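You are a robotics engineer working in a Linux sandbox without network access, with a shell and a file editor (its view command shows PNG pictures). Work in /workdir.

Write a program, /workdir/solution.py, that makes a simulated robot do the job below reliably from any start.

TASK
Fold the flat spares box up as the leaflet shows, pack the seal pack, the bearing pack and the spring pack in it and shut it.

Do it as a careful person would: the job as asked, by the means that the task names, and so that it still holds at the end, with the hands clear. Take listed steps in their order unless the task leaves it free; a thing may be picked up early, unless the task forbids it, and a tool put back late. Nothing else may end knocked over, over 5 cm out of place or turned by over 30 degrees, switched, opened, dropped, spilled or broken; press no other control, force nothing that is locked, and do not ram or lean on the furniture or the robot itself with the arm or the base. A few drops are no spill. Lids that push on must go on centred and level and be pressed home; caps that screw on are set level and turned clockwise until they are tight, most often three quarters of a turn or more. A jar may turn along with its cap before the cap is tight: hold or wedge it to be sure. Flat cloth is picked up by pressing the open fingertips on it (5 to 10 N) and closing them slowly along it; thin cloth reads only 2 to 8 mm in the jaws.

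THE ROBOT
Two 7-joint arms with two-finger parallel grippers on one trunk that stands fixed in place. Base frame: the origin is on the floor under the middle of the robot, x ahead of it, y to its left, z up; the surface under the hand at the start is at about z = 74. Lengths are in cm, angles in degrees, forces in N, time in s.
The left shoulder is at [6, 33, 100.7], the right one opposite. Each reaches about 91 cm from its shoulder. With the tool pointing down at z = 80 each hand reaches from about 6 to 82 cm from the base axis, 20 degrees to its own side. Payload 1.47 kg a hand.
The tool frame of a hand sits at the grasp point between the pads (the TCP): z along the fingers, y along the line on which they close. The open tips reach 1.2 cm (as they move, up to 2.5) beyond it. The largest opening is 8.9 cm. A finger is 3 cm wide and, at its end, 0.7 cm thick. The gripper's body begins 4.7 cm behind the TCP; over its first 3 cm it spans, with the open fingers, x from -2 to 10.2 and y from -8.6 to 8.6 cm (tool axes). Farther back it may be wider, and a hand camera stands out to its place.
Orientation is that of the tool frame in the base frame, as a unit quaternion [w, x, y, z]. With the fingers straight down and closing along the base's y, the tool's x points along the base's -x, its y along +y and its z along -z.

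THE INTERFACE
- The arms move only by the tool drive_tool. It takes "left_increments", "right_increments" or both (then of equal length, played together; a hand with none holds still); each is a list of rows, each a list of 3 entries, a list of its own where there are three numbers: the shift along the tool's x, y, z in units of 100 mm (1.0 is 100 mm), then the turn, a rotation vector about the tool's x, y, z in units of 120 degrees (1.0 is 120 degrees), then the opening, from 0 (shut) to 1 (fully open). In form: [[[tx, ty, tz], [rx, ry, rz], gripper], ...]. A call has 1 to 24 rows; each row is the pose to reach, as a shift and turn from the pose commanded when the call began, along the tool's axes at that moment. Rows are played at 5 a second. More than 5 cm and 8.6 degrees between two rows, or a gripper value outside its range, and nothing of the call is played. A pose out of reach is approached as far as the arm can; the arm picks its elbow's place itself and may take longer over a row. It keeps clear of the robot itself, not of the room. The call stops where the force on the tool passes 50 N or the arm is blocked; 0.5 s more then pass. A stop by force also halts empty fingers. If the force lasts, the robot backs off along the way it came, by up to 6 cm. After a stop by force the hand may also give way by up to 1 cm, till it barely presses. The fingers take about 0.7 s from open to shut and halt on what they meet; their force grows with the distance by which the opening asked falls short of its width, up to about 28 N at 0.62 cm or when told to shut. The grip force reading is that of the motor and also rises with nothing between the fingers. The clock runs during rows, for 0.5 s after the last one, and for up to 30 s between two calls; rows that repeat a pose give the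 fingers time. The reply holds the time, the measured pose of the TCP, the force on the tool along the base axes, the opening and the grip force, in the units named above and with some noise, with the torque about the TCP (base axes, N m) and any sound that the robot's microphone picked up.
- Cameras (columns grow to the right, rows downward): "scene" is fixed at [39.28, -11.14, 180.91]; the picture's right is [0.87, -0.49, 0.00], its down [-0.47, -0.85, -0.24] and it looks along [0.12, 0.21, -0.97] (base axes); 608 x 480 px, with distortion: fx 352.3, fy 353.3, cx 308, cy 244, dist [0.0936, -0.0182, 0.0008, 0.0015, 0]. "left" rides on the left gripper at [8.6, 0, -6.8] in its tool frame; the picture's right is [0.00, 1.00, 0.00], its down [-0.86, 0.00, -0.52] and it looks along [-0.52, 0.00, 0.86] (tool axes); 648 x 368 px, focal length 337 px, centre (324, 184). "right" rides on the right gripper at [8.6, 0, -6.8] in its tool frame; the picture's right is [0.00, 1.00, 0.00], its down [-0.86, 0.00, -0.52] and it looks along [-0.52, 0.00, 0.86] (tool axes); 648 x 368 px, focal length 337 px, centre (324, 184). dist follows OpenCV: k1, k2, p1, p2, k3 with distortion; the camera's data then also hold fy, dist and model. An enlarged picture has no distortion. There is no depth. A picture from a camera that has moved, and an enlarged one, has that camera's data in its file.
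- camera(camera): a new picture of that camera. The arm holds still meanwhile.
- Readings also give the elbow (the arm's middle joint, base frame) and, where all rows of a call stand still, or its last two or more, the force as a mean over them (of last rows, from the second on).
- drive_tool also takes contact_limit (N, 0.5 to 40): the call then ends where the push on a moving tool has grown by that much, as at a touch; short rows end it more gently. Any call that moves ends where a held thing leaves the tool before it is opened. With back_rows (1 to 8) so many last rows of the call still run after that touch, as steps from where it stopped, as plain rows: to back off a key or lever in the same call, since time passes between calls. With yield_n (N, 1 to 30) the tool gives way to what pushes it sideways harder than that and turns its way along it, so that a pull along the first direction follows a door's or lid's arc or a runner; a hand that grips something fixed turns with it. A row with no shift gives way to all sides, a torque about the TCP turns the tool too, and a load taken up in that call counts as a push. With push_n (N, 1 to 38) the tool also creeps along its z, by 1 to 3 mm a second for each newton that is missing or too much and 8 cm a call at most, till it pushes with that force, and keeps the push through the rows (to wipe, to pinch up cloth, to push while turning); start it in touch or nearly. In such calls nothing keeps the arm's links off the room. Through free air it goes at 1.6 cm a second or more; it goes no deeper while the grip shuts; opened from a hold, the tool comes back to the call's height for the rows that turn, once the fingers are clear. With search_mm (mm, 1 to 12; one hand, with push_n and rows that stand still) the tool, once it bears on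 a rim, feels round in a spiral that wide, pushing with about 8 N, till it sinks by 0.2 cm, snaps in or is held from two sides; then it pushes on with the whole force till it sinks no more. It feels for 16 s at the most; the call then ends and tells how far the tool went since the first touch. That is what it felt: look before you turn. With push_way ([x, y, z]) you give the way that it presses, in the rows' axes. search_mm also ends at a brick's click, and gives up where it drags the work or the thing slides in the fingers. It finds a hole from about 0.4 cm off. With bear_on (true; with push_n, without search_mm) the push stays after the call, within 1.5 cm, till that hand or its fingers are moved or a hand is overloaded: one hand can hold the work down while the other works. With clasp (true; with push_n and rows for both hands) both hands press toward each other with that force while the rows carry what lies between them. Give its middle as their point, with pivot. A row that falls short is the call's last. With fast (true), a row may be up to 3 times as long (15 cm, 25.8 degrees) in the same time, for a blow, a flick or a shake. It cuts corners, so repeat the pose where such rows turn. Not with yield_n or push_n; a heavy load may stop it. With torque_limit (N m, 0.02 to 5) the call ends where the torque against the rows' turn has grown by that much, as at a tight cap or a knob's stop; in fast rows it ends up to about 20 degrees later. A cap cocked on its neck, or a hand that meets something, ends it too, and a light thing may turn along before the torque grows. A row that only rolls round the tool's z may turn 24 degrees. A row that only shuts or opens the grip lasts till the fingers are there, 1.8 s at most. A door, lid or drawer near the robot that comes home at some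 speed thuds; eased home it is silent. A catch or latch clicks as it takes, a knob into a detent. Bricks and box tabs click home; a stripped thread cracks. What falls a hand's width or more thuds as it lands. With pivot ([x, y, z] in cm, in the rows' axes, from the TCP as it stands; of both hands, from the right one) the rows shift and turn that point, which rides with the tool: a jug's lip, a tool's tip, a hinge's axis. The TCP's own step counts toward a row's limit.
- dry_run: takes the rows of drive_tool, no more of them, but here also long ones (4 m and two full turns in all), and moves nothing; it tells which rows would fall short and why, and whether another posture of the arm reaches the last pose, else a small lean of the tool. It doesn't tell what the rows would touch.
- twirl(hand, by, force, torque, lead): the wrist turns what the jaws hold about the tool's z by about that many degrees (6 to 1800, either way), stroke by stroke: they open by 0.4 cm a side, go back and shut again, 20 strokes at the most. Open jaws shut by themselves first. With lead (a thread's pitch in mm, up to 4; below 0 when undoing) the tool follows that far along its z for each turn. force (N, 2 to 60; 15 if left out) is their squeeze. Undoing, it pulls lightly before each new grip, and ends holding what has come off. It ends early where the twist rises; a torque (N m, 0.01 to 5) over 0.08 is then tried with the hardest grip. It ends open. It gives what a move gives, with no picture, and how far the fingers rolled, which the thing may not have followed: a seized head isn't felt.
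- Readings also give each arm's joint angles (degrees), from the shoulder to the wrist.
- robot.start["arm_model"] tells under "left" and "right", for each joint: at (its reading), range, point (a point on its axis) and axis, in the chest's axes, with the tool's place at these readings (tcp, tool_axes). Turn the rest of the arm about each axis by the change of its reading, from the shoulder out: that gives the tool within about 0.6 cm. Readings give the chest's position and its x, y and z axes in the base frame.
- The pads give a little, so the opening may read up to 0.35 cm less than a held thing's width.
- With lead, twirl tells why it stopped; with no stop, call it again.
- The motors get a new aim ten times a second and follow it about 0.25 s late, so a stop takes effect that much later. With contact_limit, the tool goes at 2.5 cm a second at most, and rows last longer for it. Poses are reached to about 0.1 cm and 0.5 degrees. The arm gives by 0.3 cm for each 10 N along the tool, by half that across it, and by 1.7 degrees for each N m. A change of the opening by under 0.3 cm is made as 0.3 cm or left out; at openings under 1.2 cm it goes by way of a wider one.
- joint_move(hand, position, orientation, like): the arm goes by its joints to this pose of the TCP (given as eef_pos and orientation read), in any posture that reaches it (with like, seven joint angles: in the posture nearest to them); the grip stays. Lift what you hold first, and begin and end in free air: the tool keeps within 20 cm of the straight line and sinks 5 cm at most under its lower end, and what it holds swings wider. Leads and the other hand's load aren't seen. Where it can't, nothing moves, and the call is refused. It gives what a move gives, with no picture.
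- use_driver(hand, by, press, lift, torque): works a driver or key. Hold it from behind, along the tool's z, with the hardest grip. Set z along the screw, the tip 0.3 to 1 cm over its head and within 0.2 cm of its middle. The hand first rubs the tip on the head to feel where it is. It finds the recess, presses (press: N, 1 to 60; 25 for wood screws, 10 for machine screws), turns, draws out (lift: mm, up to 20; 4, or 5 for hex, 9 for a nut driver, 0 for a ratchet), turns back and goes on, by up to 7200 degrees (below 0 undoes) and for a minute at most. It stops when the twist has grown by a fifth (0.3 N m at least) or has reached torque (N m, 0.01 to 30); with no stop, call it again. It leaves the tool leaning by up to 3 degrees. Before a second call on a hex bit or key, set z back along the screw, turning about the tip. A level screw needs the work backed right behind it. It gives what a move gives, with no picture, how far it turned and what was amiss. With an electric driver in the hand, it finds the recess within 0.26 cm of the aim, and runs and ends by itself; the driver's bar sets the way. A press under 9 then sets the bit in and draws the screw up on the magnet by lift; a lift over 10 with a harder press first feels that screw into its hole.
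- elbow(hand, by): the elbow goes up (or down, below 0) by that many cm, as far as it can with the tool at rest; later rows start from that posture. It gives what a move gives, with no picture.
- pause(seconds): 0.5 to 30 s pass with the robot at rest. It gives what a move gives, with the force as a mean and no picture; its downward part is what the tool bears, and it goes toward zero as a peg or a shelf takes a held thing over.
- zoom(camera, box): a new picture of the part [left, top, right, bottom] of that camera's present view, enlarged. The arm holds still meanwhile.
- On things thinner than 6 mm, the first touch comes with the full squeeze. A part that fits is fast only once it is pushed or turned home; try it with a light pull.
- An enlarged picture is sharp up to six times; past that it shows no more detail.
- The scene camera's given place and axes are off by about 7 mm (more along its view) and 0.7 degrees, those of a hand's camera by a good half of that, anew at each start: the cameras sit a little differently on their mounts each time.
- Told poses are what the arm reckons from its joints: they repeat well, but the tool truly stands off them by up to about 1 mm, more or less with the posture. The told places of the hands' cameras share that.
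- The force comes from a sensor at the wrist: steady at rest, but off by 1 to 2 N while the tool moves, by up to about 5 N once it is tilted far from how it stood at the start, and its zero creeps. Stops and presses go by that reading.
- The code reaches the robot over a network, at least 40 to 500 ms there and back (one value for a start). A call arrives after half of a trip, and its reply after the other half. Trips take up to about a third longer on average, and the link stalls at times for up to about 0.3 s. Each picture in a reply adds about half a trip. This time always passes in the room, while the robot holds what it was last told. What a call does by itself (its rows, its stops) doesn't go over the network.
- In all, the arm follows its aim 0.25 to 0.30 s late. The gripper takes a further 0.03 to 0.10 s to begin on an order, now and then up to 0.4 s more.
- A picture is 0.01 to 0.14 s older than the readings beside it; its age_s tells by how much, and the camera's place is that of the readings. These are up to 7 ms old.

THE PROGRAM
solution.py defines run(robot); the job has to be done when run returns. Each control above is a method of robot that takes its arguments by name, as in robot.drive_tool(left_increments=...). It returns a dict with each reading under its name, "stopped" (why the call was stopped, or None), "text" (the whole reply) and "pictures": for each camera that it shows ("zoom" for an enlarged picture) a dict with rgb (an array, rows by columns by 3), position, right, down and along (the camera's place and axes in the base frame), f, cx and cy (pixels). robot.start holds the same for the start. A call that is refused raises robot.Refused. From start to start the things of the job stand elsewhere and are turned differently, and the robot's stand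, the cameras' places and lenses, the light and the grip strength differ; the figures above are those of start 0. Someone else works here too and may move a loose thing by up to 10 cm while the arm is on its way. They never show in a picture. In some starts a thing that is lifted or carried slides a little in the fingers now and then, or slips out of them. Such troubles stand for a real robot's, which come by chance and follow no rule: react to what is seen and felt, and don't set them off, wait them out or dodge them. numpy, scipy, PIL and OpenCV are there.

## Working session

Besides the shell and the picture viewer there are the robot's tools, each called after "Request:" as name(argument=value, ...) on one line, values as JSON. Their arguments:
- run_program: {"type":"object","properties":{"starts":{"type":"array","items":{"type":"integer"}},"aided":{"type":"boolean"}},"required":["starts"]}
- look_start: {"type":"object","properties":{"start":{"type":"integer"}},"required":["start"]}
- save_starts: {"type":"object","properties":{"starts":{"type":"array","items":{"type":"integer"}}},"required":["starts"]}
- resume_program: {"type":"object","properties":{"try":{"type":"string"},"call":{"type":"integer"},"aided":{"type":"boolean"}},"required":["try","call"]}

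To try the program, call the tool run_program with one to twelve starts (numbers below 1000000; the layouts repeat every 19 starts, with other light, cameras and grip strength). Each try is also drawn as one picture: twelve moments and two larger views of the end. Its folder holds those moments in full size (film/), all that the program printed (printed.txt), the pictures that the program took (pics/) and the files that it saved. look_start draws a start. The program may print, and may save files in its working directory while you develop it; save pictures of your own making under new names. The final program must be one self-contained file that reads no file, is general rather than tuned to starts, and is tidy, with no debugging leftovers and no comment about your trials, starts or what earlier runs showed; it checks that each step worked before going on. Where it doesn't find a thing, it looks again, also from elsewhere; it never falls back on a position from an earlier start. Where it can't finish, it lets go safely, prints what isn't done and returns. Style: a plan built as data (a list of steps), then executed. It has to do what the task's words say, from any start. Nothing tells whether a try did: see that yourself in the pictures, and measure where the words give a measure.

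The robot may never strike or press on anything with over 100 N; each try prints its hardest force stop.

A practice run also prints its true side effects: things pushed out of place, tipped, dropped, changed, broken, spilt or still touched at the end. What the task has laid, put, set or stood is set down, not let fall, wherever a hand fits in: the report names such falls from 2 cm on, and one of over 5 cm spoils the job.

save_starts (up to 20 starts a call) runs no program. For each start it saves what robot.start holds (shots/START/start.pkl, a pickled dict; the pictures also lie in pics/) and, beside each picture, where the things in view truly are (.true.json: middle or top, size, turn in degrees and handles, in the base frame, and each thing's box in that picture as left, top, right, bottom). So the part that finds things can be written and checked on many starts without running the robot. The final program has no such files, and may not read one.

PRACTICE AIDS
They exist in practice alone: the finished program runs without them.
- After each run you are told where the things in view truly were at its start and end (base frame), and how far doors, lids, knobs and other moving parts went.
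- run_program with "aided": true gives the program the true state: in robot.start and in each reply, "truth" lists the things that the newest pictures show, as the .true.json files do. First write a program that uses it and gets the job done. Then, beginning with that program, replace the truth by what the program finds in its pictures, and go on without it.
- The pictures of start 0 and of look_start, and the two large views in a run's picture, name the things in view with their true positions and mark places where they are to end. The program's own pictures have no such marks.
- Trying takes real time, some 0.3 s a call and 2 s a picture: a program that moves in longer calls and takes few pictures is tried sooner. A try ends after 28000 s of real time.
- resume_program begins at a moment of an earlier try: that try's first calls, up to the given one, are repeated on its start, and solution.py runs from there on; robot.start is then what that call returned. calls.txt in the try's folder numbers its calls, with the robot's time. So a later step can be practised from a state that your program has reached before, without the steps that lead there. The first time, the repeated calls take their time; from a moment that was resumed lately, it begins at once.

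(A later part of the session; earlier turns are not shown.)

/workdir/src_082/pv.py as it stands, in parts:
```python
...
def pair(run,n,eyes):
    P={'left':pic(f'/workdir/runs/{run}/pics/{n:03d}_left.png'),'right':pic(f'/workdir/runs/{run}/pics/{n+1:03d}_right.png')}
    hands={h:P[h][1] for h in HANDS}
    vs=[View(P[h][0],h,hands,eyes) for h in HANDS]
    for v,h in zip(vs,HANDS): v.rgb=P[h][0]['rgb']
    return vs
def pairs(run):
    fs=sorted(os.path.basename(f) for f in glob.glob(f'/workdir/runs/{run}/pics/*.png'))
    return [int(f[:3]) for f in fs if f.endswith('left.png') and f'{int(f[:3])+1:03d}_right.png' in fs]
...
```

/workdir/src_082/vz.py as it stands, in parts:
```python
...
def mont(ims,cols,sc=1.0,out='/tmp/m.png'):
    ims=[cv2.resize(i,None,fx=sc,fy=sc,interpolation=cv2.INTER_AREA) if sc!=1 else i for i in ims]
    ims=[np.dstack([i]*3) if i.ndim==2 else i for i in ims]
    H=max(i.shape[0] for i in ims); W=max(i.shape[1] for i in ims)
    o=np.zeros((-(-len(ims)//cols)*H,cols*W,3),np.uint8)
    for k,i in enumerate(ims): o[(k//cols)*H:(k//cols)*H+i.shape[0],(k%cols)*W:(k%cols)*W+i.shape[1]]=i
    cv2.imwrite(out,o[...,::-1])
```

Request:
run_program(starts=[210,211,212,213,214,215,216,217,218,221])

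```text
start 210: the program ran to its end; ended at 967 s after 438 calls; force stops 0; side effects: none; picture: runs/082_start210/film.png
truly, at the start (base frame, cm): flat spares box middle [51.3, -21.4, 74.1], turned -93.0 degrees; seal pack middle [48.0, 14.8, 74.9], turned -130.0 degrees; flat spares box inside top [51.5, -21.4, 74.3], turned -93.0 degrees; bearing pack middle [36.3, -6.6, 74.9], turned 71.0 degrees; spring pack middle [65.9, -40.2, 74.9], turned 115.0 degrees; flat spares box left front ear middle [43.0, -8.4, 74.1], turned to -0.0 degrees (shut 90.0, open 0.0); flat spares box left side middle [52.0, -8.8, 74.1], turned to 0.0 degrees (shut 90.0, open 0.0); flat spares box left back ear middle [60.7, -9.3, 74.1], turned to 0.0 degrees (shut 90.0, open 0.0); flat spares box right front ear middle [41.7, -33.5, 74.1], turned to -0.0 degrees (shut 90.0, open 0.0); flat spares box front wall middle [42.5, -20.9, 74.1], turned to -0.0 degrees (shut 90.0, open 0.0); flat spares box wall top middle [39.8, -20.8, 74.1], turned to -0.0 degrees (shut 90.0, open 0.0); flat spares box right side middle [50.7, -33.9, 74.1], turned to 0.0 degrees (shut 90.0, open 0.0); flat spares box inner wall middle [37.1, -20.6, 74.1], turned to -0.0 degrees (shut 90.0, open 0.0); flat spares box left lid wing middle [69.3, -10.9, 74.1], turned to 0.0 degrees (shut 90.0, open 0.0); flat spares box back wall middle [60.1, -21.9, 74.1], turned to -0.0 degrees (shut 90.0, open 0.0); flat spares box right back ear middle [59.4, -34.4, 74.1], turned to 0.0 degrees (shut 90.0, open 0.0)
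truly, at the end (base frame, cm): flat spares box inside top [53.5, -4.8, 74.3], turned 93.0 degrees; flat spares box right lid wing middle [52.6, 4.8, 76.9], turned to 92.1 degrees (shut 90.0, open 0.0); flat spares box left lid wing middle [53.7, -14.4, 76.9], turned to 93.2 degrees (shut 90.0, open 0.0); flat spares box right side middle [53.1, 5.3, 76.6], turned to 89.6 degrees (shut 90.0, open 0.0); flat spares box left side middle [54.2, -14.9, 76.6], turned to 90.7 degrees (shut 90.0, open 0.0); flat spares box lid middle [52.9, -4.9, 78.7], turned to 94.7 degrees (shut 90.0, open 0.0); flat spares box wall top middle [59.7, -4.5, 79.0], turned to 81.1 degrees (shut 90.0, open 0.0); flat spares box back wall middle [47.1, -5.2, 76.6], turned to 87.5 degrees (shut 90.0, open 0.0); flat spares box inner wall middle [59.4, -4.5, 76.7], turned to 98.0 degrees (shut 90.0, open 0.0); flat spares box lid flap middle [58.9, -4.5, 76.5], turned to 85.0 degrees (shut 90.0, open 0.0); flat spares box front wall middle [60.1, -4.5, 76.6], turned to 89.5 degrees (shut 90.0, open 0.0)
truly, parts that move: flat spares box left front ear turns from 90 (shut) to 0 (open) degrees: -0 at the start, -27.9 to 149.9 on the way, 89.6 at the end; flat spares box left side turns from 90 (shut) to 0 (open) degrees: 0 at the start, 0 to 146.5 on the way, 90.7 at the end; flat spares box left back ear turns from 90 (shut) to 0 (open) degrees: 0 at the start, -27.9 to 157.7 on the way, 89.5 at the end; flat spares box right front ear turns from 90 (shut) to 0 (open) degrees: -0 at the start, -26.5 to 151.5 on the way, 89.6 at the end; flat spares box front wall turns from 90 (shut) to 0 (open) degrees: -0 at the start, -0 to 91.2 on the way, 89.5 at the end; flat spares box wall top turns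 from 90 (shut) to 0 (open) degrees: -0 at the start, -0 to 97.6 on the way, 81.1 at the end; flat spares box right side turns from 90 (shut) to 0 (open) degrees: 0 at the start, 0 to 145.6 on the way, 89.6 at the end; flat spares box inner wall turns from 90 (shut) to 0 (open) degrees: -0 at the start, -0 to 109.3 on the way, 98 at the end
set the packs aside: the fingers missed the bearing pack
The box is folded, packed and shut.

start 211: the program ran to its end; ended at 880 s after 392 calls; force stops 1, the hardest at 50 N; side effects: none; picture: runs/082_start211/film.png
truly, at the start (base frame, cm): flat spares box middle [58.1, 18.1, 74.1], turned 168.0 degrees; seal pack middle [44.3, 39.5, 74.9], turned -139.0 degrees; flat spares box inside top [58.1, 17.9, 74.3], turned 168.0 degrees; bearing pack middle [44.6, -15.8, 74.9], turned -55.0 degrees; spring pack middle [43.3, -27.6, 74.9], turned -7.0 degrees; flat spares box lid flap middle [52.8, -6.3, 74.1], turned to 0.0 degrees (shut 90.0, open 0.0); flat spares box right lid wing middle [43.2, 3.5, 74.1], turned to 0.0 degrees (shut 90.0, open 0.0); flat spares box lid middle [54.5, 1.4, 74.1], turned to -0.0 degrees (shut 90.0, open 0.0); flat spares box right side middle [45.8, 20.8, 74.1], turned to 0.0 degrees (shut 90.0, open 0.0); flat spares box right front ear middle [47.8, 29.6, 74.1], turned to -0.0 degrees (shut 90.0, open 0.0); flat spares box right back ear middle [44.0, 12.2, 74.1], turned to 0.0 degrees (shut 90.0, open 0.0); flat spares box left lid wing middle [65.6, -1.4, 74.1], turned to 0.0 degrees (shut 90.0, open 0.0); flat spares box back wall middle [56.2, 9.5, 74.1], turned to -0.0 degrees (shut 90.0, open 0.0); flat spares box front wall middle [60.0, 26.7,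 74.1], turned to -0.0 degrees (shut 90.0, open 0.0); flat spares box wall top middle [60.6, 29.4, 74.1], turned to -0.0 degrees (shut 90.0, open 0.0); flat spares box inner wall middle [61.2, 32.0, 74.1], turned to -0.0 degrees (shut 90.0, open 0.0)
truly, at the end (base frame, cm): flat spares box inside top [53.4, -5.9, 74.3], turned 91.0 degrees; flat spares box right lid wing middle [53.0, 3.8, 77.2], turned to 90.5 degrees (shut 90.0, open 0.0); flat spares box left lid wing middle [53.2, -15.6, 77.2], turned to 90.6 degrees (shut 90.0, open 0.0); flat spares box right side middle [53.5, 4.3, 76.6], turned to 90.0 degrees (shut 90.0, open 0.0); flat spares box left side middle [53.7, -16.0, 76.6], turned to 91.5 degrees (shut 90.0, open 0.0); flat spares box lid middle [52.9, -5.9, 78.9], turned to 92.7 degrees (shut 90.0, open 0.0); flat spares box wall top middle [59.7, -5.8, 79.0], turned to 81.1 degrees (shut 90.0, open 0.0); flat spares box back wall middle [47.1, -5.9, 76.6], turned to 87.4 degrees (shut 90.0, open 0.0); flat spares box lid flap middle [58.9, -5.8, 77.0], turned to 86.9 degrees (shut 90.0, open 0.0); flat spares box inner wall middle [59.3, -5.8, 76.7], turned to 98.0 degrees (shut 90.0, open 0.0); flat spares box front wall middle [60.0, -5.8, 76.6], turned to 89.5 degrees (shut 90.0, open 0.0)
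truly, parts that move: flat spares box lid flap turns from 90 (shut) to 0 (open) degrees: 0 at the start, 0 to 99.7 on the way, 86.9 at the end; flat spares box right lid wing turns from 90 (shut) to 0 (open) degrees: 0 at the start, 0 to 153.8 on the way, 90.5 at the end; flat spares box lid turns from 90 (shut) to 0 (open) degrees: -0 at the start, -0.2 to 92.7 on the way, 92.7 at the end; flat spares box right side turns from 90 (shut) to 0 (open) degrees: 0 at the start, 0 to 156.3 on the way, 90 at the end; flat spares box right front ear turns from 90 (shut) to 0 (open) degrees: -0 at the start, -64.1 to 151.3 on the way, 89.6 at the end; flat spares box right back ear turns from 90 (shut) to 0 (open) degrees: 0 at the start, -64.1 to 159.7 on the way, 89.4 at the end; flat spares box left lid wing turns from 90 (shut) to 0 (open) degrees: 0 at the start, -0.1 to 153.8 on the way, 90.6 at the end; flat spares box back wall turns from 90 (shut) to 0 (open) degrees: -0 at the start, -0.5 to 90.6 on the way, 87.4 at the end
fold the left side up: stopped in row 17 (right hand): the force on the tool passed its limit at 50 N (the readings are from after the stop); the commanded pose is now the measured one
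The box is folded, packed and shut.

start 212: the program ran to its end; ended at 839 s after 394 calls; force stops 0; side effects: none; picture: runs/082_start212/film.png
truly, at the start (base frame, cm): flat spares box middle [60.0, -3.1, 74.1], turned -12.0 degrees; seal pack middle [62.6, 35.1, 74.9], turned -43.0 degrees; flat spares box inside top [60.0, -3.0, 74.3], turned -12.0 degrees; bearing pack middle [51.0, -28.3, 74.9], turned -31.0 degrees; spring pack middle [64.1, -31.3, 74.9], turned -89.0 degrees; flat spares box inner wall middle [57.0, -17.1, 74.1], turned to -0.0 degrees (shut 90.0, open 0.0); flat spares box wall top middle [57.5, -14.4, 74.1], turned to -0.0 degrees (shut 90.0, open 0.0); flat spares box left front ear middle [45.8, -9.3, 74.1], turned to -0.0 degrees (shut 90.0, open 0.0); flat spares box left back ear middle [49.5, 8.1, 74.1], turned to 0.0 degrees (shut 90.0, open 0.0); flat spares box front wall middle [58.1, -11.8, 74.1], turned to -0.0 degrees (shut 90.0, open 0.0); flat spares box left lid wing middle [52.4, 16.3, 74.1], turned to 0.0 degrees (shut 90.0, open 0.0); flat spares box left side middle [47.7, -0.5, 74.1], turned to 0.0 degrees (shut 90.0, open 0.0); flat spares box back wall middle [61.8, 5.5, 74.1], turned to -0.0 degrees (shut 90.0, open 0.0); flat spares box lid middle [63.6, 13.6, 74.1], turned to -0.0 degrees (shut 90.0, open 0.0); flat spares box right front ear middle [70.3, -14.6, 74.1], turned to -0.0 degrees (shut 90.0, open 0.0); flat spares box lid flap middle [65.2, 21.3, 74.1], turned to 0.0 degrees (shut 90.0, open 0.0)
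truly, at the end (base frame, cm): flat spares box right lid wing middle [52.9, 3.3, 76.9], turned to 92.0 degrees (shut 90.0, open 0.0); flat spares box left lid wing middle [53.2, -16.0, 76.9], turned to 91.3 degrees (shut 90.0, open 0.0); flat spares box right side middle [53.4, 3.8, 76.6], turned to 90.1 degrees (shut 90.0, open 0.0); flat spares box left side middle [53.6, -16.4, 76.6], turned to 91.0 degrees (shut 90.0, open 0.0); flat spares box right back ear middle [47.3, 1.1, 76.5], turned to 89.4 degrees (shut 90.0, open 0.0); flat spares box lid middle [52.8, -6.3, 78.7], turned to 94.6 degrees (shut 90.0, open 0.0); flat spares box wall top middle [59.6, -6.2, 79.0], turned to 80.6 degrees (shut 90.0, open 0.0); flat spares box back wall middle [47.0, -6.4, 76.6], turned to 87.5 degrees (shut 90.0, open 0.0); flat spares box inner wall middle [59.2, -6.2, 76.7], turned to 98.4 degrees (shut 90.0, open 0.0); flat spares box lid flap middle [58.8, -6.2, 76.5], turned to 85.1 degrees (shut 90.0, open 0.0); flat spares box front wall middle [60.0, -6.2, 76.6], turned to 89.5 degrees (shut 90.0, open 0.0)
truly, parts that move: flat spares box inner wall turns from 90 (shut) to 0 (open) degrees: -0 at the start, -0 to 108.7 on the way, 98.4 at the end; flat spares box wall top turns from 90 (shut) to 0 (open) degrees: -0 at the start, -0 to 97.8 on the way, 80.6 at the end; flat spares box left front ear turns from 90 (shut) to 0 (open) degrees: -0 at the start, -27.9 to 148.9 on the way, 89.6 at the end; flat spares box left back ear turns from 90 (shut) to 0 (open) degrees: 0 at the start, -27.9 to 160.3 on the way, 89.5 at the end; flat spares box front wall turns from 90 (shut) to 0 (open) degrees: -0 at the start, -0 to 91.6 on the way, 89.5 at the end; flat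 spares box left lid wing turns from 90 (shut) to 0 (open) degrees: 0 at the start, -0.4 to 154.1 on the way, 91.3 at the end; flat spares box left side turns from 90 (shut) to 0 (open) degrees: 0 at the start, 0 to 146.1 on the way, 91 at the end; flat spares box back wall turns from 90 (shut) to 0 (open) degrees: -0 at the start, -0.6 to 90.7 on the way, 87.5 at the end
pack the bearing pack: the fingers missed the bearing pack
The box is folded, packed and shut.

start 213: the program ran to its end; ended at 898 s after 421 calls; force stops 0; side effects: none; picture: runs/082_start213/film.png
truly, at the start (base frame, cm): flat spares box middle [53.5, -15.4, 74.1], turned -92.0 degrees; seal pack middle [47.8, 11.5, 74.9], turned -27.0 degrees; flat spares box inside top [53.7, -15.4, 74.3], turned -92.0 degrees; bearing pack middle [60.9, -40.7, 74.9], turned 86.0 degrees; spring pack middle [77.0, -44.8, 74.9], turned 82.0 degrees; flat spares box right front ear middle [44.2, -27.7, 74.1], turned to -0.0 degrees (shut 90.0, open 0.0); flat spares box right side middle [53.2, -28.0, 74.1], turned to 0.0 degrees (shut 90.0, open 0.0); flat spares box right back ear middle [61.9, -28.2, 74.1], turned to 0.0 degrees (shut 90.0, open 0.0); flat spares box front wall middle [44.7, -15.1, 74.1], turned to -0.0 degrees (shut 90.0, open 0.0); flat spares box left front ear middle [44.9, -2.6, 74.1], turned to -0.0 degrees (shut 90.0, open 0.0); flat spares box wall top middle [42.0, -15.1, 74.1], turned to -0.0 degrees (shut 90.0, open 0.0); flat spares box inner wall middle [39.3, -15.0, 74.1], turned to -0.0 degrees (shut 90.0, open 0.0); flat spares box left side middle [53.9, -2.8, 74.1], turned to 0.0 degrees (shut 90.0, open 0.0); flat spares box right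 lid wing middle [70.6, -27.4, 74.1], turned to 0.0 degrees (shut 90.0, open 0.0); flat spares box back wall middle [62.4, -15.7, 74.1], turned to -0.0 degrees (shut 90.0, open 0.0); flat spares box left back ear middle [62.7, -3.1, 74.1], turned to 0.0 degrees (shut 90.0, open 0.0)
truly, at the end (base frame, cm): flat spares box inside top [53.5, -6.4, 74.3], turned 89.0 degrees; flat spares box left lid wing middle [53.1, -16.0, 77.1], turned to 91.8 degrees (shut 90.0, open 0.0); flat spares box right lid wing middle [53.3, 3.4, 77.1], turned to 87.9 degrees (shut 90.0, open 0.0); flat spares box left side middle [53.5, -16.5, 76.6], turned to 90.9 degrees (shut 90.0, open 0.0); flat spares box right side middle [53.8, 3.7, 76.6], turned to 90.1 degrees (shut 90.0, open 0.0); flat spares box lid middle [53.0, -6.4, 78.8], turned to 93.6 degrees (shut 90.0, open 0.0); flat spares box wall top middle [59.8, -6.5, 79.0], turned to 80.7 degrees (shut 90.0, open 0.0); flat spares box back wall middle [47.2, -6.3, 76.6], turned to 87.4 degrees (shut 90.0, open 0.0); flat spares box lid flap middle [58.9, -6.5, 76.8], turned to 86.0 degrees (shut 90.0, open 0.0); flat spares box inner wall middle [59.4, -6.5, 76.7], turned to 98.3 degrees (shut 90.0, open 0.0); flat spares box front wall middle [60.1, -6.5, 76.6], turned to 89.5 degrees (shut 90.0, open 0.0)
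truly, parts that move: flat spares box right front ear turns from 90 (shut) to 0 (open) degrees: -0 at the start, -34.4 to 148.6 on the way, 89.6 at the end; flat spares box right side turns from 90 (shut) to 0 (open) degrees: 0 at the start, 0 to 148.1 on the way, 90.1 at the end; flat spares box right back ear turns from 90 (shut) to 0 (open) degrees: 0 at the start, -34.3 to 160.7 on the way, 89.4 at the end; flat spares box front wall turns from 90 (shut) to 0 (open) degrees: -0 at the start, -0 to 91.6 on the way, 89.5 at the end; flat spares box left front ear turns from 90 (shut) to 0 (open) degrees: -0 at the start, -27.9 to 150.6 on the way, 89.6 at the end; flat spares box wall top turns from 90 (shut) to 0 (open) degrees: -0 at the start, -0 to 97.6 on the way, 80.7 at the end; flat spares box inner wall turns from 90 (shut) to 0 (open) degrees: -0 at the start, -0 to 109 on the way, 98.3 at the end; flat spares box left side turns from 90 (shut) to 0 (open) degrees: 0 at the start, 0 to 146.3 on the way, 90.9 at the end
set the packs aside: the fingers missed the spring pack
The box is folded, packed and shut.

start 214: the program ran to its end; ended at 773 s after 348 calls; force stops 0; side effects: none; picture: runs/082_start214/film.png
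truly, at the start (base frame, cm): flat spares box middle [57.4, -5.0, 74.1], turned 124.0 degrees; seal pack middle [46.1, 15.2, 74.9], turned -5.0 degrees; flat spares box inside top [57.3, -5.1, 74.3], turned 124.0 degrees; bearing pack middle [60.8, -35.2, 74.9], turned -108.0 degrees; spring pack middle [73.5, -37.0, 74.9], turned 8.0 degrees; flat spares box right side middle [50.3, 5.4, 74.1], turned to 0.0 degrees (shut 90.0, open 0.0); flat spares box left lid wing middle [49.6, -24.3, 74.1], turned to 0.0 degrees (shut 90.0, open 0.0); flat spares box right back ear middle [43.1, 0.4, 74.1], turned to 0.0 degrees (shut 90.0, open 0.0); flat spares box right front ear middle [57.8, 10.5, 74.1], turned to -0.0 degrees (shut 90.0, open 0.0); flat spares box left back ear middle [57.3, -20.3, 74.1], turned to 0.0 degrees (shut 90.0, open 0.0); flat spares box lid flap middle [36.9, -19.1, 74.1], turned to 0.0 degrees (shut 90.0, open 0.0); flat spares box right lid wing middle [36.6, -5.4, 74.1], turned to 0.0 degrees (shut 90.0, open 0.0); flat spares box lid middle [43.3, -14.7, 74.1], turned to -0.0 degrees (shut 90.0, open 0.0); flat spares box back wall middle [50.2, -10.0, 74.1], turned to -0.0 degrees (shut 90.0, open 0.0); flat spares box front wall middle [64.7, 0.0, 74.1], turned to -0.0 degrees (shut 90.0, open 0.0); flat spares box wall top middle [67.0, 1.6, 74.1], turned to -0.0 degrees (shut 90.0, open 0.0)
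truly, at the end (base frame, cm): flat spares box middle [53.7, -5.4, 74.1], turned 91.0 degrees; flat spares box inside top [53.5, -5.4, 74.3], turned 91.0 degrees; flat spares box right lid wing middle [53.0, 4.2, 76.9], turned to 91.0 degrees (shut 90.0, open 0.0); flat spares box left side middle [53.9, -15.5, 76.6], turned to 91.2 degrees (shut 90.0, open 0.0); flat spares box right side middle [53.4, 4.7, 76.6], turned to 89.6 degrees (shut 90.0, open 0.0); flat spares box lid middle [52.9, -5.4, 78.7], turned to 94.6 degrees (shut 90.0, open 0.0); flat spares box wall top middle [59.8, -5.3, 79.0], turned to 80.6 degrees (shut 90.0, open 0.0); flat spares box back wall middle [47.1, -5.6, 76.6], turned to 87.5 degrees (shut 90.0, open 0.0); flat spares box inner wall middle [59.4, -5.3, 76.7], turned to 98.4 degrees (shut 90.0, open 0.0); flat spares box lid flap middle [58.9, -5.3, 76.5], turned to 85.1 degrees (shut 90.0, open 0.0); flat spares box front wall middle [60.1, -5.3, 76.6], turned to 89.5 degrees (shut 90.0, open 0.0)
truly, parts that move: flat spares box right side turns from 90 (shut) to 0 (open) degrees: 0 at the start, 0 to 143.7 on the way, 89.6 at the end; flat spares box left lid wing turns from 90 (shut) to 0 (open) degrees: 0 at the start, 0 to 155.4 on the way, 91.8 at the end; flat spares box right back ear turns from 90 (shut) to 0 (open) degrees: 0 at the start, -21.4 to 161.3 on the way, 89.5 at the end; flat spares box right front ear turns from 90 (shut) to 0 (open) degrees: -0 at the start, -21.4 to 151.8 on the way, 89.6 at the end; flat spares box left back ear turns from 90 (shut) to 0 (open) degrees: 0 at the start, -27.2 to 156.4 on the way, 89.5 at the end; flat spares box lid flap turns from 90 (shut) to 0 (open) degrees: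 0 at the start, -0.5 to 98.5 on the way, 85.1 at the end; flat spares box right lid wing turns from 90 (shut) to 0 (open) degrees: 0 at the start, 0 to 154.4 on the way, 91 at the end; flat spares box lid turns from 90 (shut) to 0 (open) degrees: -0 at the start, -0.1 to 94.6 on the way, 94.6 at the end
pack the spring pack: the fingers missed the spring pack
The box is folded, packed and shut.

start 215: the program ran to its end; ended at 898 s after 421 calls; force stops 0; side effects: none; picture: runs/082_start215/film.png
truly, at the start (base frame, cm): flat spares box middle [57.3, 12.3, 74.1], turned 155.0 degrees; seal pack middle [48.7, 34.0, 74.9], turned -121.0 degrees; flat spares box inside top [57.3, 12.2, 74.3], turned 155.0 degrees; bearing pack middle [63.1, -29.8, 74.9], turned -178.0 degrees; spring pack middle [54.1, -24.4, 74.9], turned 94.0 degrees; flat spares box right side middle [46.0, 17.7, 74.1], turned to 0.0 degrees (shut 90.0, open 0.0); flat spares box right back ear middle [42.3, 9.7, 74.1], turned to 0.0 degrees (shut 90.0, open 0.0); flat spares box right front ear middle [49.8, 25.8, 74.1], turned to -0.0 degrees (shut 90.0, open 0.0); flat spares box right lid wing middle [39.6, 1.4, 74.1], turned to 0.0 degrees (shut 90.0, open 0.0); flat spares box back wall middle [53.6, 4.3, 74.1], turned to -0.0 degrees (shut 90.0, open 0.0); flat spares box front wall middle [61.1, 20.3, 74.1], turned to -0.0 degrees (shut 90.0, open 0.0); flat spares box lid flap middle [46.8, -10.3, 74.1], turned to 0.0 degrees (shut 90.0, open 0.0); flat spares box wall top middle [62.2, 22.8, 74.1], turned to -0.0 degrees (shut 90.0, open 0.0); flat spares box lid middle [50.1, -3.2, 74.1], turned to -0.0 degrees (shut 90.0, open 0.0); flat spares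 box inner wall middle [63.4, 25.3, 74.1], turned to -0.0 degrees (shut 90.0, open 0.0); flat spares box left lid wing middle [60.4, -8.3, 74.1], turned to 0.0 degrees (shut 90.0, open 0.0)
truly, at the end (base frame, cm): flat spares box left lid wing middle [52.5, -16.6, 77.1], turned to 89.3 degrees (shut 90.0, open 0.0); flat spares box right lid wing middle [52.9, 2.8, 77.1], turned to 90.8 degrees (shut 90.0, open 0.0); flat spares box left side middle [53.0, -17.0, 76.6], turned to 91.1 degrees (shut 90.0, open 0.0); flat spares box right side middle [53.3, 3.3, 76.6], turned to 89.7 degrees (shut 90.0, open 0.0); flat spares box lid middle [52.4, -6.8, 78.9], turned to 93.2 degrees (shut 90.0, open 0.0); flat spares box wall top middle [59.2, -7.0, 79.0], turned to 80.8 degrees (shut 90.0, open 0.0); flat spares box back wall middle [46.6, -6.8, 76.6], turned to 87.4 degrees (shut 90.0, open 0.0); flat spares box lid flap middle [58.4, -6.9, 76.9], turned to 86.5 degrees (shut 90.0, open 0.0); flat spares box inner wall middle [58.9, -7.0, 76.7], turned to 98.2 degrees (shut 90.0, open 0.0); flat spares box front wall middle [59.6, -7.0, 76.6], turned to 89.5 degrees (shut 90.0, open 0.0)
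truly, parts that move: flat spares box right side turns from 90 (shut) to 0 (open) degrees: 0 at the start, 0 to 146.5 on the way, 89.7 at the end; flat spares box right back ear turns from 90 (shut) to 0 (open) degrees: 0 at the start, -27.9 to 159.6 on the way, 89.4 at the end; flat spares box right front ear turns from 90 (shut) to 0 (open) degrees: -0 at the start, -27.9 to 151.7 on the way, 89.6 at the end; flat spares box right lid wing turns from 90 (shut) to 0 (open) degrees: 0 at the start, 0 to 154.3 on the way, 90.8 at the end; flat spares box back wall turns from 90 (shut) to 0 (open) degrees: -0 at the start, -0.5 to 90.7 on the way, 87.4 at the end; flat spares box front wall turns from 90 (shut) to 0 (open) degrees: -0 at the start, -0 to 91.2 on the way, 89.5 at the end; flat spares box lid flap turns from 90 (shut) to 0 (open) degrees: 0 at the start, -0.4 to 100.5 on the way, 86.5 at the end; flat spares box wall top turns from 90 (shut) to 0 (open) degrees: -0 at the start, -0 to 97.2 on the way, 80.8 at the end
pack the seal pack: it did not work
pack the seal pack: stopped in row 6 (right hand): the force on the tool changed by as much as was asked; the commanded pose now lies on the row's line, as far along as the tool got
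The box is folded, packed and shut.

start 216: the program ran to its end; ended at 952 s after 409 calls; force stops 0; side effects: none; picture: runs/082_start216/film.png
truly, at the start (base frame, cm): flat spares box middle [47.3, 8.9, 74.1], turned -32.0 degrees; seal pack middle [47.8, 41.2, 74.9], turned -107.0 degrees; flat spares box inside top [47.4, 9.1, 74.3], turned -32.0 degrees; bearing pack middle [38.6, -17.7, 74.9], turned 56.0 degrees; spring pack middle [56.4, -21.1, 74.9], turned -33.0 degrees; flat spares box back wall middle [52.0, 16.4, 74.1], turned to -0.0 degrees (shut 90.0, open 0.0); flat spares box left back ear middle [41.3, 23.0, 74.1], turned to 0.0 degrees (shut 90.0, open 0.0); flat spares box left lid wing middle [46.8, 29.8, 74.1], turned to 0.0 degrees (shut 90.0, open 0.0); flat spares box lid middle [56.4, 23.5, 74.1], turned to -0.0 degrees (shut 90.0, open 0.0); flat spares box left side middle [36.6, 15.6, 74.1], turned to 0.0 degrees (shut 90.0, open 0.0); flat spares box lid flap middle [60.5, 30.1, 74.1], turned to 0.0 degrees (shut 90.0, open 0.0); flat spares box inner wall middle [39.8, -3.2, 74.1], turned to -0.0 degrees (shut 90.0, open 0.0); flat spares box right front ear middle [53.2, -5.3, 74.1], turned to -0.0 degrees (shut 90.0, open 0.0); flat spares box wall top middle [41.2, -0.9, 74.1], turned to -0.0 degrees (shut 90.0, open 0.0); flat spares box right lid wing middle [66.2, 17.7, 74.1], turned to 0.0 degrees (shut 90.0, open 0.0); flat spares box front wall middle [42.6, 1.5, 74.1], turned to -0.0 degrees (shut 90.0, open 0.0)
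truly, at the end (base frame, cm): flat spares box inside top [52.9, -5.9, 74.3], turned 91.0 degrees; flat spares box left lid wing middle [52.8, -15.6, 77.2], turned to 90.4 degrees (shut 90.0, open 0.0); flat spares box right lid wing middle [52.5, 3.7, 77.2], turned to 92.8 degrees (shut 90.0, open 0.0); flat spares box left side middle [53.3, -16.0, 76.6], turned to 90.6 degrees (shut 90.0, open 0.0); flat spares box right side middle [52.9, 4.2, 76.6], turned to 90.0 degrees (shut 90.0, open 0.0); flat spares box lid middle [52.4, -5.9, 78.9], turned to 92.6 degrees (shut 90.0, open 0.0); flat spares box wall top middle [59.2, -5.8, 79.0], turned to 80.8 degrees (shut 90.0, open 0.0); flat spares box back wall middle [46.6, -6.0, 76.6], turned to 87.4 degrees (shut 90.0, open 0.0); flat spares box lid flap middle [58.3, -5.8, 77.0], turned to 87.0 degrees (shut 90.0, open 0.0); flat spares box inner wall middle [58.8, -5.8, 76.7], turned to 98.2 degrees (shut 90.0, open 0.0); flat spares box front wall middle [59.5, -5.8, 76.6], turned to 89.5 degrees (shut 90.0, open 0.0)
truly, parts that move: flat spares box back wall turns from 90 (shut) to 0 (open) degrees: -0 at the start, -0.5 to 90.7 on the way, 87.4 at the end; flat spares box left back ear turns from 90 (shut) to 0 (open) degrees: 0 at the start, -27.9 to 158.6 on the way, 89.5 at the end; flat spares box left lid wing turns from 90 (shut) to 0 (open) degrees: 0 at the start, -0.1 to 152.6 on the way, 90.4 at the end; flat spares box lid turns from 90 (shut) to 0 (open) degrees: -0 at the start, -0 to 92.6 on the way, 92.6 at the end; flat spares box left side turns from 90 (shut) to 0 (open) degrees: 0 at the start, 0 to 146.7 on the way, 90.6 at the end; flat spares box lid flap turns from 90 (shut) to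 0 (open) degrees: 0 at the start, 0 to 108.6 on the way, 87 at the end; flat spares box inner wall turns from 90 (shut) to 0 (open) degrees: -0 at the start, -0 to 108.7 on the way, 98.2 at the end; flat spares box right front ear turns from 90 (shut) to 0 (open) degrees: -0 at the start, -27.9 to 149.7 on the way, 89.6 at the end
The box is folded, packed and shut.

start 217: the program ran to its end; ended at 925 s after 407 calls; force stops 0; side effects: none; picture: runs/082_start217/film.png
truly, at the start (base frame, cm): flat spares box middle [58.6, -14.8, 74.1], turned -88.0 degrees; seal pack middle [49.6, 36.9, 74.9], turned -170.0 degrees; flat spares box inside top [58.8, -14.8, 74.3], turned -88.0 degrees; bearing pack middle [48.6, -35.7, 74.9], turned -99.0 degrees; spring pack middle [75.6, -33.5, 74.9], turned -133.0 degrees; flat spares box left front ear middle [49.2, -2.6, 74.1], turned to -0.0 degrees (shut 90.0, open 0.0); flat spares box left side middle [58.2, -2.2, 74.1], turned to 0.0 degrees (shut 90.0, open 0.0); flat spares box inner wall middle [44.4, -15.3, 74.1], turned to -0.0 degrees (shut 90.0, open 0.0); flat spares box right front ear middle [50.1, -27.6, 74.1], turned to -0.0 degrees (shut 90.0, open 0.0); flat spares box wall top middle [47.0, -15.2, 74.1], turned to -0.0 degrees (shut 90.0, open 0.0); flat spares box front wall middle [49.8, -15.1, 74.1], turned to -0.0 degrees (shut 90.0, open 0.0); flat spares box left back ear middle [66.9, -1.9, 74.1], turned to 0.0 degrees (shut 90.0, open 0.0); flat spares box right side middle [59.0, -27.3, 74.1], turned to 0.0 degrees (shut 90.0, open 0.0); flat spares box right back ear middle [67.8, -27.0, 74.1], turned to 0.0 degrees (shut 90.0, open 0.0); flat spares box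 left lid wing middle [75.6, -2.7, 74.1], turned to 0.0 degrees (shut 90.0, open 0.0); flat spares box back wall middle [67.4, -14.5, 74.1], turned to -0.0 degrees (shut 90.0, open 0.0)
truly, at the end (base frame, cm): flat spares box inside top [53.2, -6.2, 74.3], turned 90.0 degrees; flat spares box left lid wing middle [52.8, -15.8, 77.1], turned to 93.0 degrees (shut 90.0, open 0.0); flat spares box right lid wing middle [52.9, 3.6, 77.1], turned to 88.1 degrees (shut 90.0, open 0.0); flat spares box left side middle [53.3, -16.3, 76.6], turned to 91.1 degrees (shut 90.0, open 0.0); flat spares box right side middle [53.4, 4.0, 76.6], turned to 90.0 degrees (shut 90.0, open 0.0); flat spares box lid middle [52.6, -6.2, 78.9], turned to 93.2 degrees (shut 90.0, open 0.0); flat spares box wall top middle [59.4, -6.2, 79.0], turned to 80.9 degrees (shut 90.0, open 0.0); flat spares box back wall middle [46.8, -6.1, 76.6], turned to 87.4 degrees (shut 90.0, open 0.0); flat spares box lid flap middle [58.6, -6.2, 76.8], turned to 86.4 degrees (shut 90.0, open 0.0); flat spares box inner wall middle [59.1, -6.2, 76.7], turned to 98.2 degrees (shut 90.0, open 0.0); flat spares box front wall middle [59.8, -6.2, 76.6], turned to 89.5 degrees (shut 90.0, open 0.0)
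truly, parts that move: flat spares box left front ear turns from 90 (shut) to 0 (open) degrees: -0 at the start, -25.3 to 152 on the way, 89.6 at the end; flat spares box left side turns from 90 (shut) to 0 (open) degrees: 0 at the start, 0 to 145.1 on the way, 91.1 at the end; flat spares box inner wall turns from 90 (shut) to 0 (open) degrees: -0 at the start, -0 to 108.8 on the way, 98.2 at the end; flat spares box right front ear turns from 90 (shut) to 0 (open) degrees: -0 at the start, -28 to 149.6 on the way, 89.6 at the end; flat spares box wall top turns from 90 (shut) to 0 (open) degrees: -0 at the start, -0 to 97.9 on the way, 80.9 at the end; flat spares box front wall turns from 90 (shut) to 0 (open) degrees: -0 at the start, -0 to 91.1 on the way, 89.5 at the end; flat spares box left back ear turns from 90 (shut) to 0 (open) degrees: 0 at the start, -25.3 to 160.1 on the way, 89.5 at the end; flat spares box right side turns from 90 (shut) to 0 (open) degrees: 0 at the start, 0 to 146.7 on the way, 90 at the end
The box is folded, packed and shut.

start 218: the program ran to its end; ended at 824 s after 401 calls; force stops 1, the hardest at 50 N; side effects: none; picture: runs/082_start218/film.png
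truly, at the start (base frame, cm): flat spares box middle [52.1, -8.7, 74.1], turned -75.0 degrees; seal pack middle [57.2, 34.2, 74.9], turned -180.0 degrees; flat spares box inside top [52.3, -8.6, 74.3], turned -75.0 degrees; bearing pack middle [69.6, -31.3, 74.9], turned -63.0 degrees; spring pack middle [49.2, -31.5, 74.9], turned 35.0 degrees; flat spares box left side middle [48.8, 3.4, 74.1], turned to 0.0 degrees (shut 90.0, open 0.0); flat spares box right front ear middle [46.7, -23.2, 74.1], turned to -0.0 degrees (shut 90.0, open 0.0); flat spares box left front ear middle [40.1, 1.0, 74.1], turned to -0.0 degrees (shut 90.0, open 0.0); flat spares box left back ear middle [57.3, 5.7, 74.1], turned to 0.0 degrees (shut 90.0, open 0.0); flat spares box right side middle [55.4, -20.8, 74.1], turned to 0.0 degrees (shut 90.0, open 0.0); flat spares box wall top middle [40.9, -11.7, 74.1], turned to -0.0 degrees (shut 90.0, open 0.0); flat spares box front wall middle [43.6, -11.0, 74.1], turned to -0.0 degrees (shut 90.0, open 0.0); flat spares box inner wall middle [38.4, -12.4, 74.1], turned to -0.0 degrees (shut 90.0, open 0.0); flat spares box back wall middle [60.6, -6.4, 74.1], turned to -0.0 degrees (shut 90.0, open 0.0); flat spares box left lid wing middle [65.9, 7.0, 74.1], turned to 0.0 degrees (shut 90.0, open 0.0); flat spares box right back ear middle [63.9, -18.5, 74.1], turned to 0.0 degrees (shut 90.0, open 0.0)
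truly, at the end (base frame, cm): flat spares box inside top [53.7, -6.0, 74.3], turned 90.0 degrees; flat spares box right lid wing middle [53.4, 3.6, 77.1], turned to 93.4 degrees (shut 90.0, open 0.0); flat spares box left lid wing middle [53.5, -15.6, 77.1], turned to 90.8 degrees (shut 90.0, open 0.0); flat spares box right side middle [53.9, 4.2, 76.6], turned to 90.1 degrees (shut 90.0, open 0.0); flat spares box left side middle [53.9, -16.1, 76.6], turned to 90.7 degrees (shut 90.0, open 0.0); flat spares box lid middle [53.2, -6.0, 78.8], turned to 93.5 degrees (shut 90.0, open 0.0); flat spares box wall top middle [60.0, -5.9, 79.0], turned to 80.7 degrees (shut 90.0, open 0.0); flat spares box back wall middle [47.4, -6.0, 76.6], turned to 87.4 degrees (shut 90.0, open 0.0); flat spares box lid flap middle [59.2, -5.9, 76.8], turned to 86.2 degrees (shut 90.0, open 0.0); flat spares box inner wall middle [59.6, -5.9, 76.7], turned to 98.4 degrees (shut 90.0, open 0.0); flat spares box front wall middle [60.3, -5.9, 76.6], turned to 89.5 degrees (shut 90.0, open 0.0)
truly, parts that move: flat spares box left side turns from 90 (shut) to 0 (open) degrees: 0 at the start, 0 to 145.3 on the way, 90.7 at the end; flat spares box right front ear turns from 90 (shut) to 0 (open) degrees: -0 at the start, -27.9 to 147.8 on the way, 89.6 at the end; flat spares box left front ear turns from 90 (shut) to 0 (open) degrees: -0 at the start, -25.6 to 151.7 on the way, 89.6 at the end; flat spares box left back ear turns from 90 (shut) to 0 (open) degrees: 0 at the start, -25.6 to 157.3 on the way, 89.5 at the end; flat spares box right side turns from 90 (shut) to 0 (open) degrees: 0 at the start, 0 to 146.6 on the way, 90.1 at the end; flat spares box wall top turns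 from 90 (shut) to 0 (open) degrees: -0 at the start, -0 to 98 on the way, 80.7 at the end; flat spares box front wall turns from 90 (shut) to 0 (open) degrees: -0 at the start, -0 to 91.7 on the way, 89.5 at the end; flat spares box inner wall turns from 90 (shut) to 0 (open) degrees: -0 at the start, -0 to 109 on the way, 98.4 at the end
turn the flat box lid toward the robot: stopped in row 6 (right hand): the force on the tool passed its limit at 50 N (the readings are from after the stop); the commanded pose is now the measured one
The box is folded, packed and shut.

start 221: the program ran to its end; ended at 855 s after 360 calls; force stops 0; side effects: none; picture: runs/082_start221/film.png
truly, at the start (base frame, cm): flat spares box middle [57.9, -12.9, 74.1], turned 49.0 degrees; seal pack middle [70.8, 29.4, 74.9], turned -93.0 degrees; flat spares box inside top [57.8, -12.8, 74.3], turned 49.0 degrees; bearing pack middle [72.2, -36.7, 74.9], turned -119.0 degrees; spring pack middle [49.4, -32.5, 74.9], turned 50.0 degrees; flat spares box right lid wing middle [52.3, 7.2, 74.1], turned to 0.0 degrees (shut 90.0, open 0.0); flat spares box lid flap middle [39.0, 3.5, 74.1], turned to 0.0 degrees (shut 90.0, open 0.0); flat spares box lid middle [45.0, -1.7, 74.1], turned to -0.0 degrees (shut 90.0, open 0.0); flat spares box right back ear middle [59.5, 2.3, 74.1], turned to 0.0 degrees (shut 90.0, open 0.0); flat spares box back wall middle [51.2, -7.1, 74.1], turned to -0.0 degrees (shut 90.0, open 0.0); flat spares box left back ear middle [43.0, -16.6, 74.1], turned to 0.0 degrees (shut 90.0, open 0.0); flat spares box left side middle [49.7, -22.4, 74.1], turned to 0.0 degrees (shut 90.0, open 0.0); flat spares box left lid wing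 middle [37.2, -10.1, 74.1], turned to 0.0 degrees (shut 90.0, open 0.0); flat spares box left front ear middle [56.5, -28.3, 74.1], turned to -0.0 degrees (shut 90.0, open 0.0); flat spares box right side middle [66.1, -3.4, 74.1], turned to 0.0 degrees (shut 90.0, open 0.0); flat spares box front wall middle [64.6, -18.7, 74.1], turned to -0.0 degrees (shut 90.0, open 0.0)
truly, at the end (base frame, cm): flat spares box inside top [53.5, -5.6, 74.3], turned 91.0 degrees; flat spares box right lid wing middle [53.0, 3.9, 77.0], turned to 94.3 degrees (shut 90.0, open 0.0); flat spares box left lid wing middle [53.4, -15.3, 77.0], turned to 91.4 degrees (shut 90.0, open 0.0); flat spares box right side middle [53.4, 4.5, 76.6], turned to 90.0 degrees (shut 90.0, open 0.0); flat spares box left side middle [53.9, -15.8, 76.6], turned to 90.8 degrees (shut 90.0, open 0.0); flat spares box lid middle [53.0, -5.7, 78.8], turned to 93.7 degrees (shut 90.0, open 0.0); flat spares box wall top middle [59.8, -5.5, 79.0], turned to 81.0 degrees (shut 90.0, open 0.0); flat spares box back wall middle [47.1, -5.8, 76.6], turned to 87.5 degrees (shut 90.0, open 0.0); flat spares box lid flap middle [58.9, -5.5, 76.7], turned to 86.0 degrees (shut 90.0, open 0.0); flat spares box inner wall middle [59.4, -5.5, 76.7], turned to 98.0 degrees (shut 90.0, open 0.0); flat spares box front wall middle [60.1, -5.5, 76.6], turned to 89.5 degrees (shut 90.0, open 0.0)
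truly, parts that move: flat spares box right lid wing turns from 90 (shut) to 0 (open) degrees: 0 at the start, 0 to 159.8 on the way, 94.3 at the end; flat spares box lid flap turns from 90 (shut) to 0 (open) degrees: 0 at the start, -0.4 to 102.3 on the way, 86 at the end; flat spares box lid turns from 90 (shut) to 0 (open) degrees: -0 at the start, -1 to 93.7 on the way, 93.7 at the end; flat spares box right back ear turns from 90 (shut) to 0 (open) degrees: 0 at the start, -27.9 to 161.9 on the way, 89.4 at the end; flat spares box back wall turns from 90 (shut) to 0 (open) degrees: -0 at the start, -0.4 to 90.7 on the way, 87.5 at the end; flat spares box left back ear turns from 90 (shut) to 0 (open) degrees: 0 at the start, -27.9 to 158.4 on the way, 89.5 at the end; flat spares box left side turns from 90 (shut) to 0 (open) degrees: 0 at the start, 0 to 146.4 on the way, 90.8 at the end; flat spares box left lid wing turns from 90 (shut) to 0 (open) degrees: 0 at the start, 0 to 154.3 on the way, 91.4 at the end
pack the bearing pack: the fingers missed the bearing pack
The box is folded, packed and shut.
```

```bash
cd /workdir; cmp <(cat src_082/{a_base,b_model,c_eyes,d_job,e_fold,f_plan}.py) solution.py && echo "solution.py = final build of 082"; cp solution.py solution_082.py; ls runs/082_start211 runs/082_start211/film; cat > /tmp/t.py <<'EOF'
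exec(open('/workdir/src/pv.py').read())
ims=[]
for s in (210,211,212,213,214,215,216,217,218,221):
    run=f'082_start{s}'; ns=pairs(run)
    for n in (ns[-3],ns[-1]):
        im=cv2.imread(f'/workdir/runs/{run}/pics/{n+1:03d}_right.png')[60:330,170:480,::-1].copy()
        cv2.putText(im,f'{s}',(4,18),0,0.6,(255,0,0),2); ims.append(im)
mont(ims,4)
EOF
cd src && ./py /tmp/t.py
```

```text
solution.py = final build of 082
runs/082_start211:
calls.txt
film
film.png
pics
printed.txt
solution.py

runs/082_start211/film:
00_0s.png
01_40s.png
02_63s.png
03_101s.png
04_145s.png
05_205s.png
06_257s.png
07_370s.png
08_520s.png
09_677s.png
10_755s.png
11_880s.png
```

View /tmp/m.png

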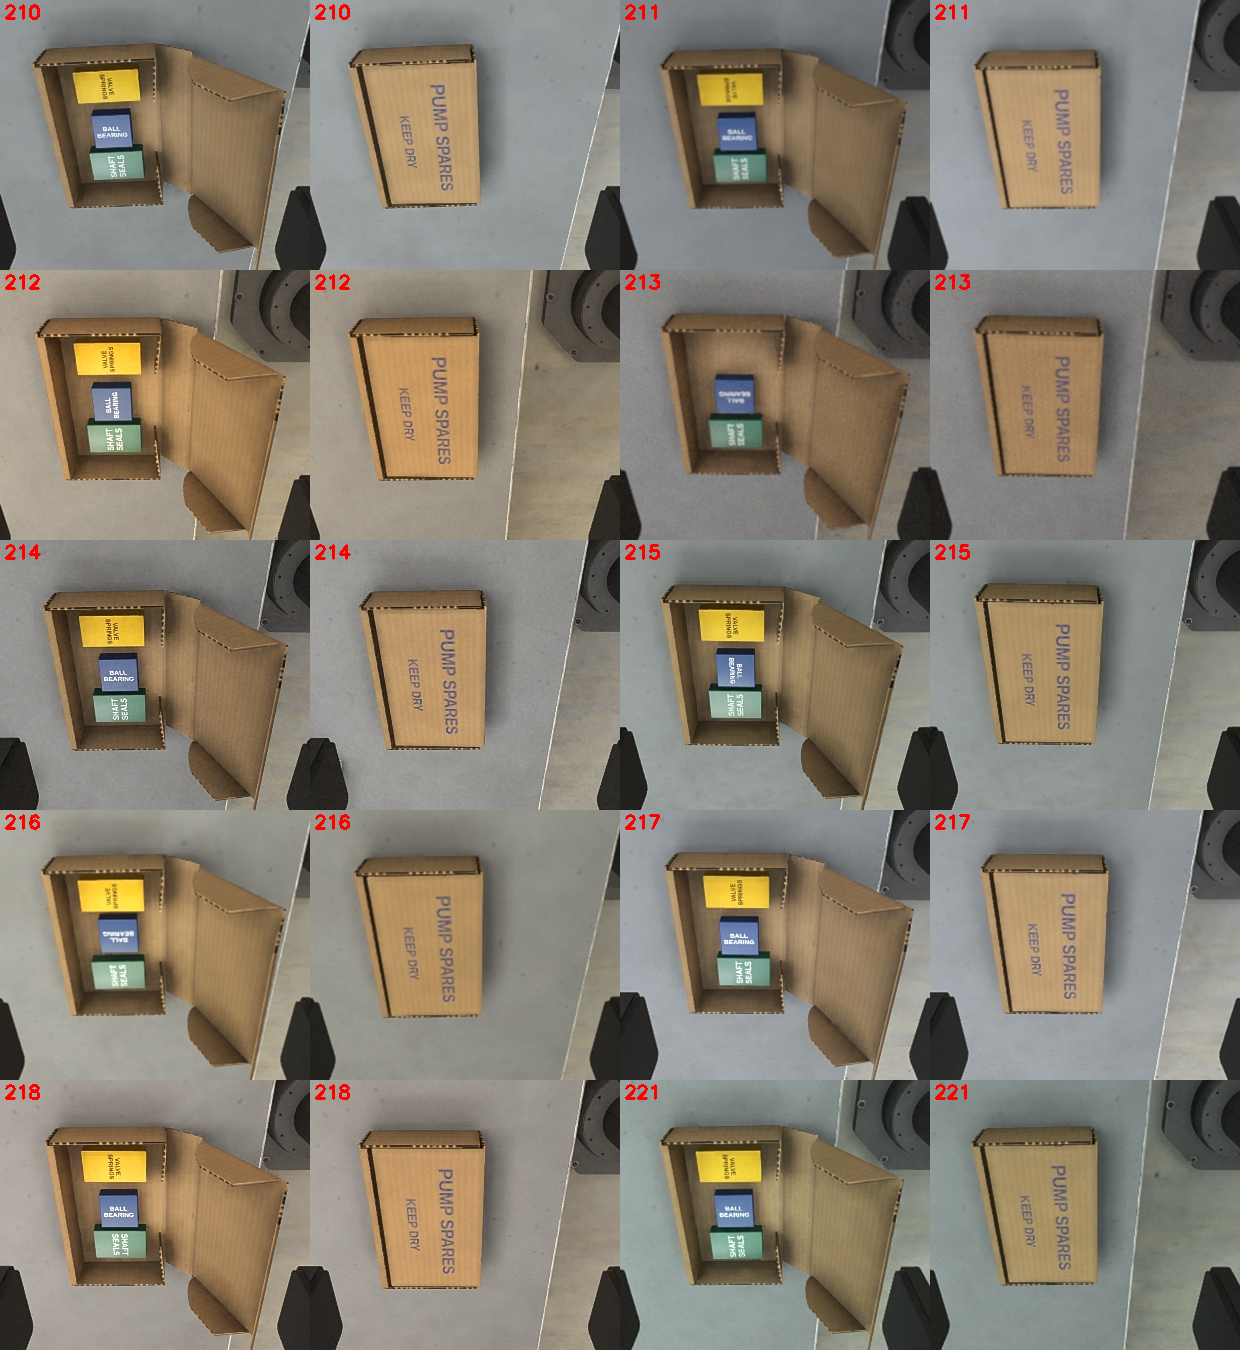

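```bash
cd /workdir && ls runs/082_start213/pics | grep png | tail -16 | tr '\n' ' '; echo; tail -62 runs/082_start213/calls.txt | cut -c1-110; cat > /tmp/t.py <<'EOF'
exec(open('/workdir/src/pv.py').read())
fs=sorted(glob.glob('/workdir/runs/082_start213/pics/*.png'))[-12:]
ims=[]
for f in fs:
    im=cv2.imread(f)[...,::-1].copy(); cv2.putText(im,os.path.basename(f),(4,28),0,0.9,(255,0,0),2); ims.append(im)
mont(ims,3,0.62)
EOF
cd src && ./py /tmp/t.py
```

```text
405_left.png 414_left.png 417_left.png 418_right.png 421_right.png 429_right.png 432_left.png 433_right.png 437_right.png 445_right.png 448_left.png 449_right.png 470_left.png 471_right.png 472_left.png 474_right.png 
360 760.4 s drive_tool
361 763.9 s drive_tool
362 765.4 s drive_tool
363 766.9 s drive_tool
364 767.0 s camera
365 768.5 s drive_tool
366 772.0 s drive_tool
367 772.2 s camera
368 772.4 s camera
369 775.1 s drive_tool
370 779.2 s drive_tool
371 779.4 s camera
372 780.8 s drive_tool
373 782.5 s drive_tool
374 784.2 s drive_tool
375 789.1 s drive_tool
376 792.6 s drive_tool
377 794.1 s drive_tool
378 795.6 s drive_tool
379 795.8 s camera
380 797.2 s drive_tool
381 800.0 s drive_tool
382 800.2 s camera
383 800.5 s camera
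384 803.3 s drive_tool
385 807.6 s drive_tool
386 807.8 s camera
387 809.2 s drive_tool
388 810.9 s drive_tool
389 812.8 s drive_tool
390 816.9 s drive_tool
391 820.2 s drive_tool
392 821.7 s drive_tool
393 823.2 s drive_tool
394 823.4 s camera
395 824.8 s drive_tool
396 828.3 s drive_tool
397 828.5 s camera
398 828.8 s camera
399 830.8 s drive_tool
400 835.1 s drive_tool
401 837.0 s drive_tool
402 839.4 s drive_tool
403 847.4 s drive_tool
404 849.2 s drive_tool
405 851.9 s drive_tool
406 855.0 s drive_tool
407 859.1 s drive_tool
408 860.2 s drive_tool
409 863.3 s drive_tool
410 865.4 s drive_tool
411 868.1 s drive_tool
412 870.4 s drive_tool
413 886.1 s pause
414 887.6 s drive_tool
415 891.1 s drive_tool
416 894.4 s joint_move
417 896.0 s joint_move
418 896.2 s camera
419 896.5 s camera
420 897.4 s camera
421 897.6 s camera
```

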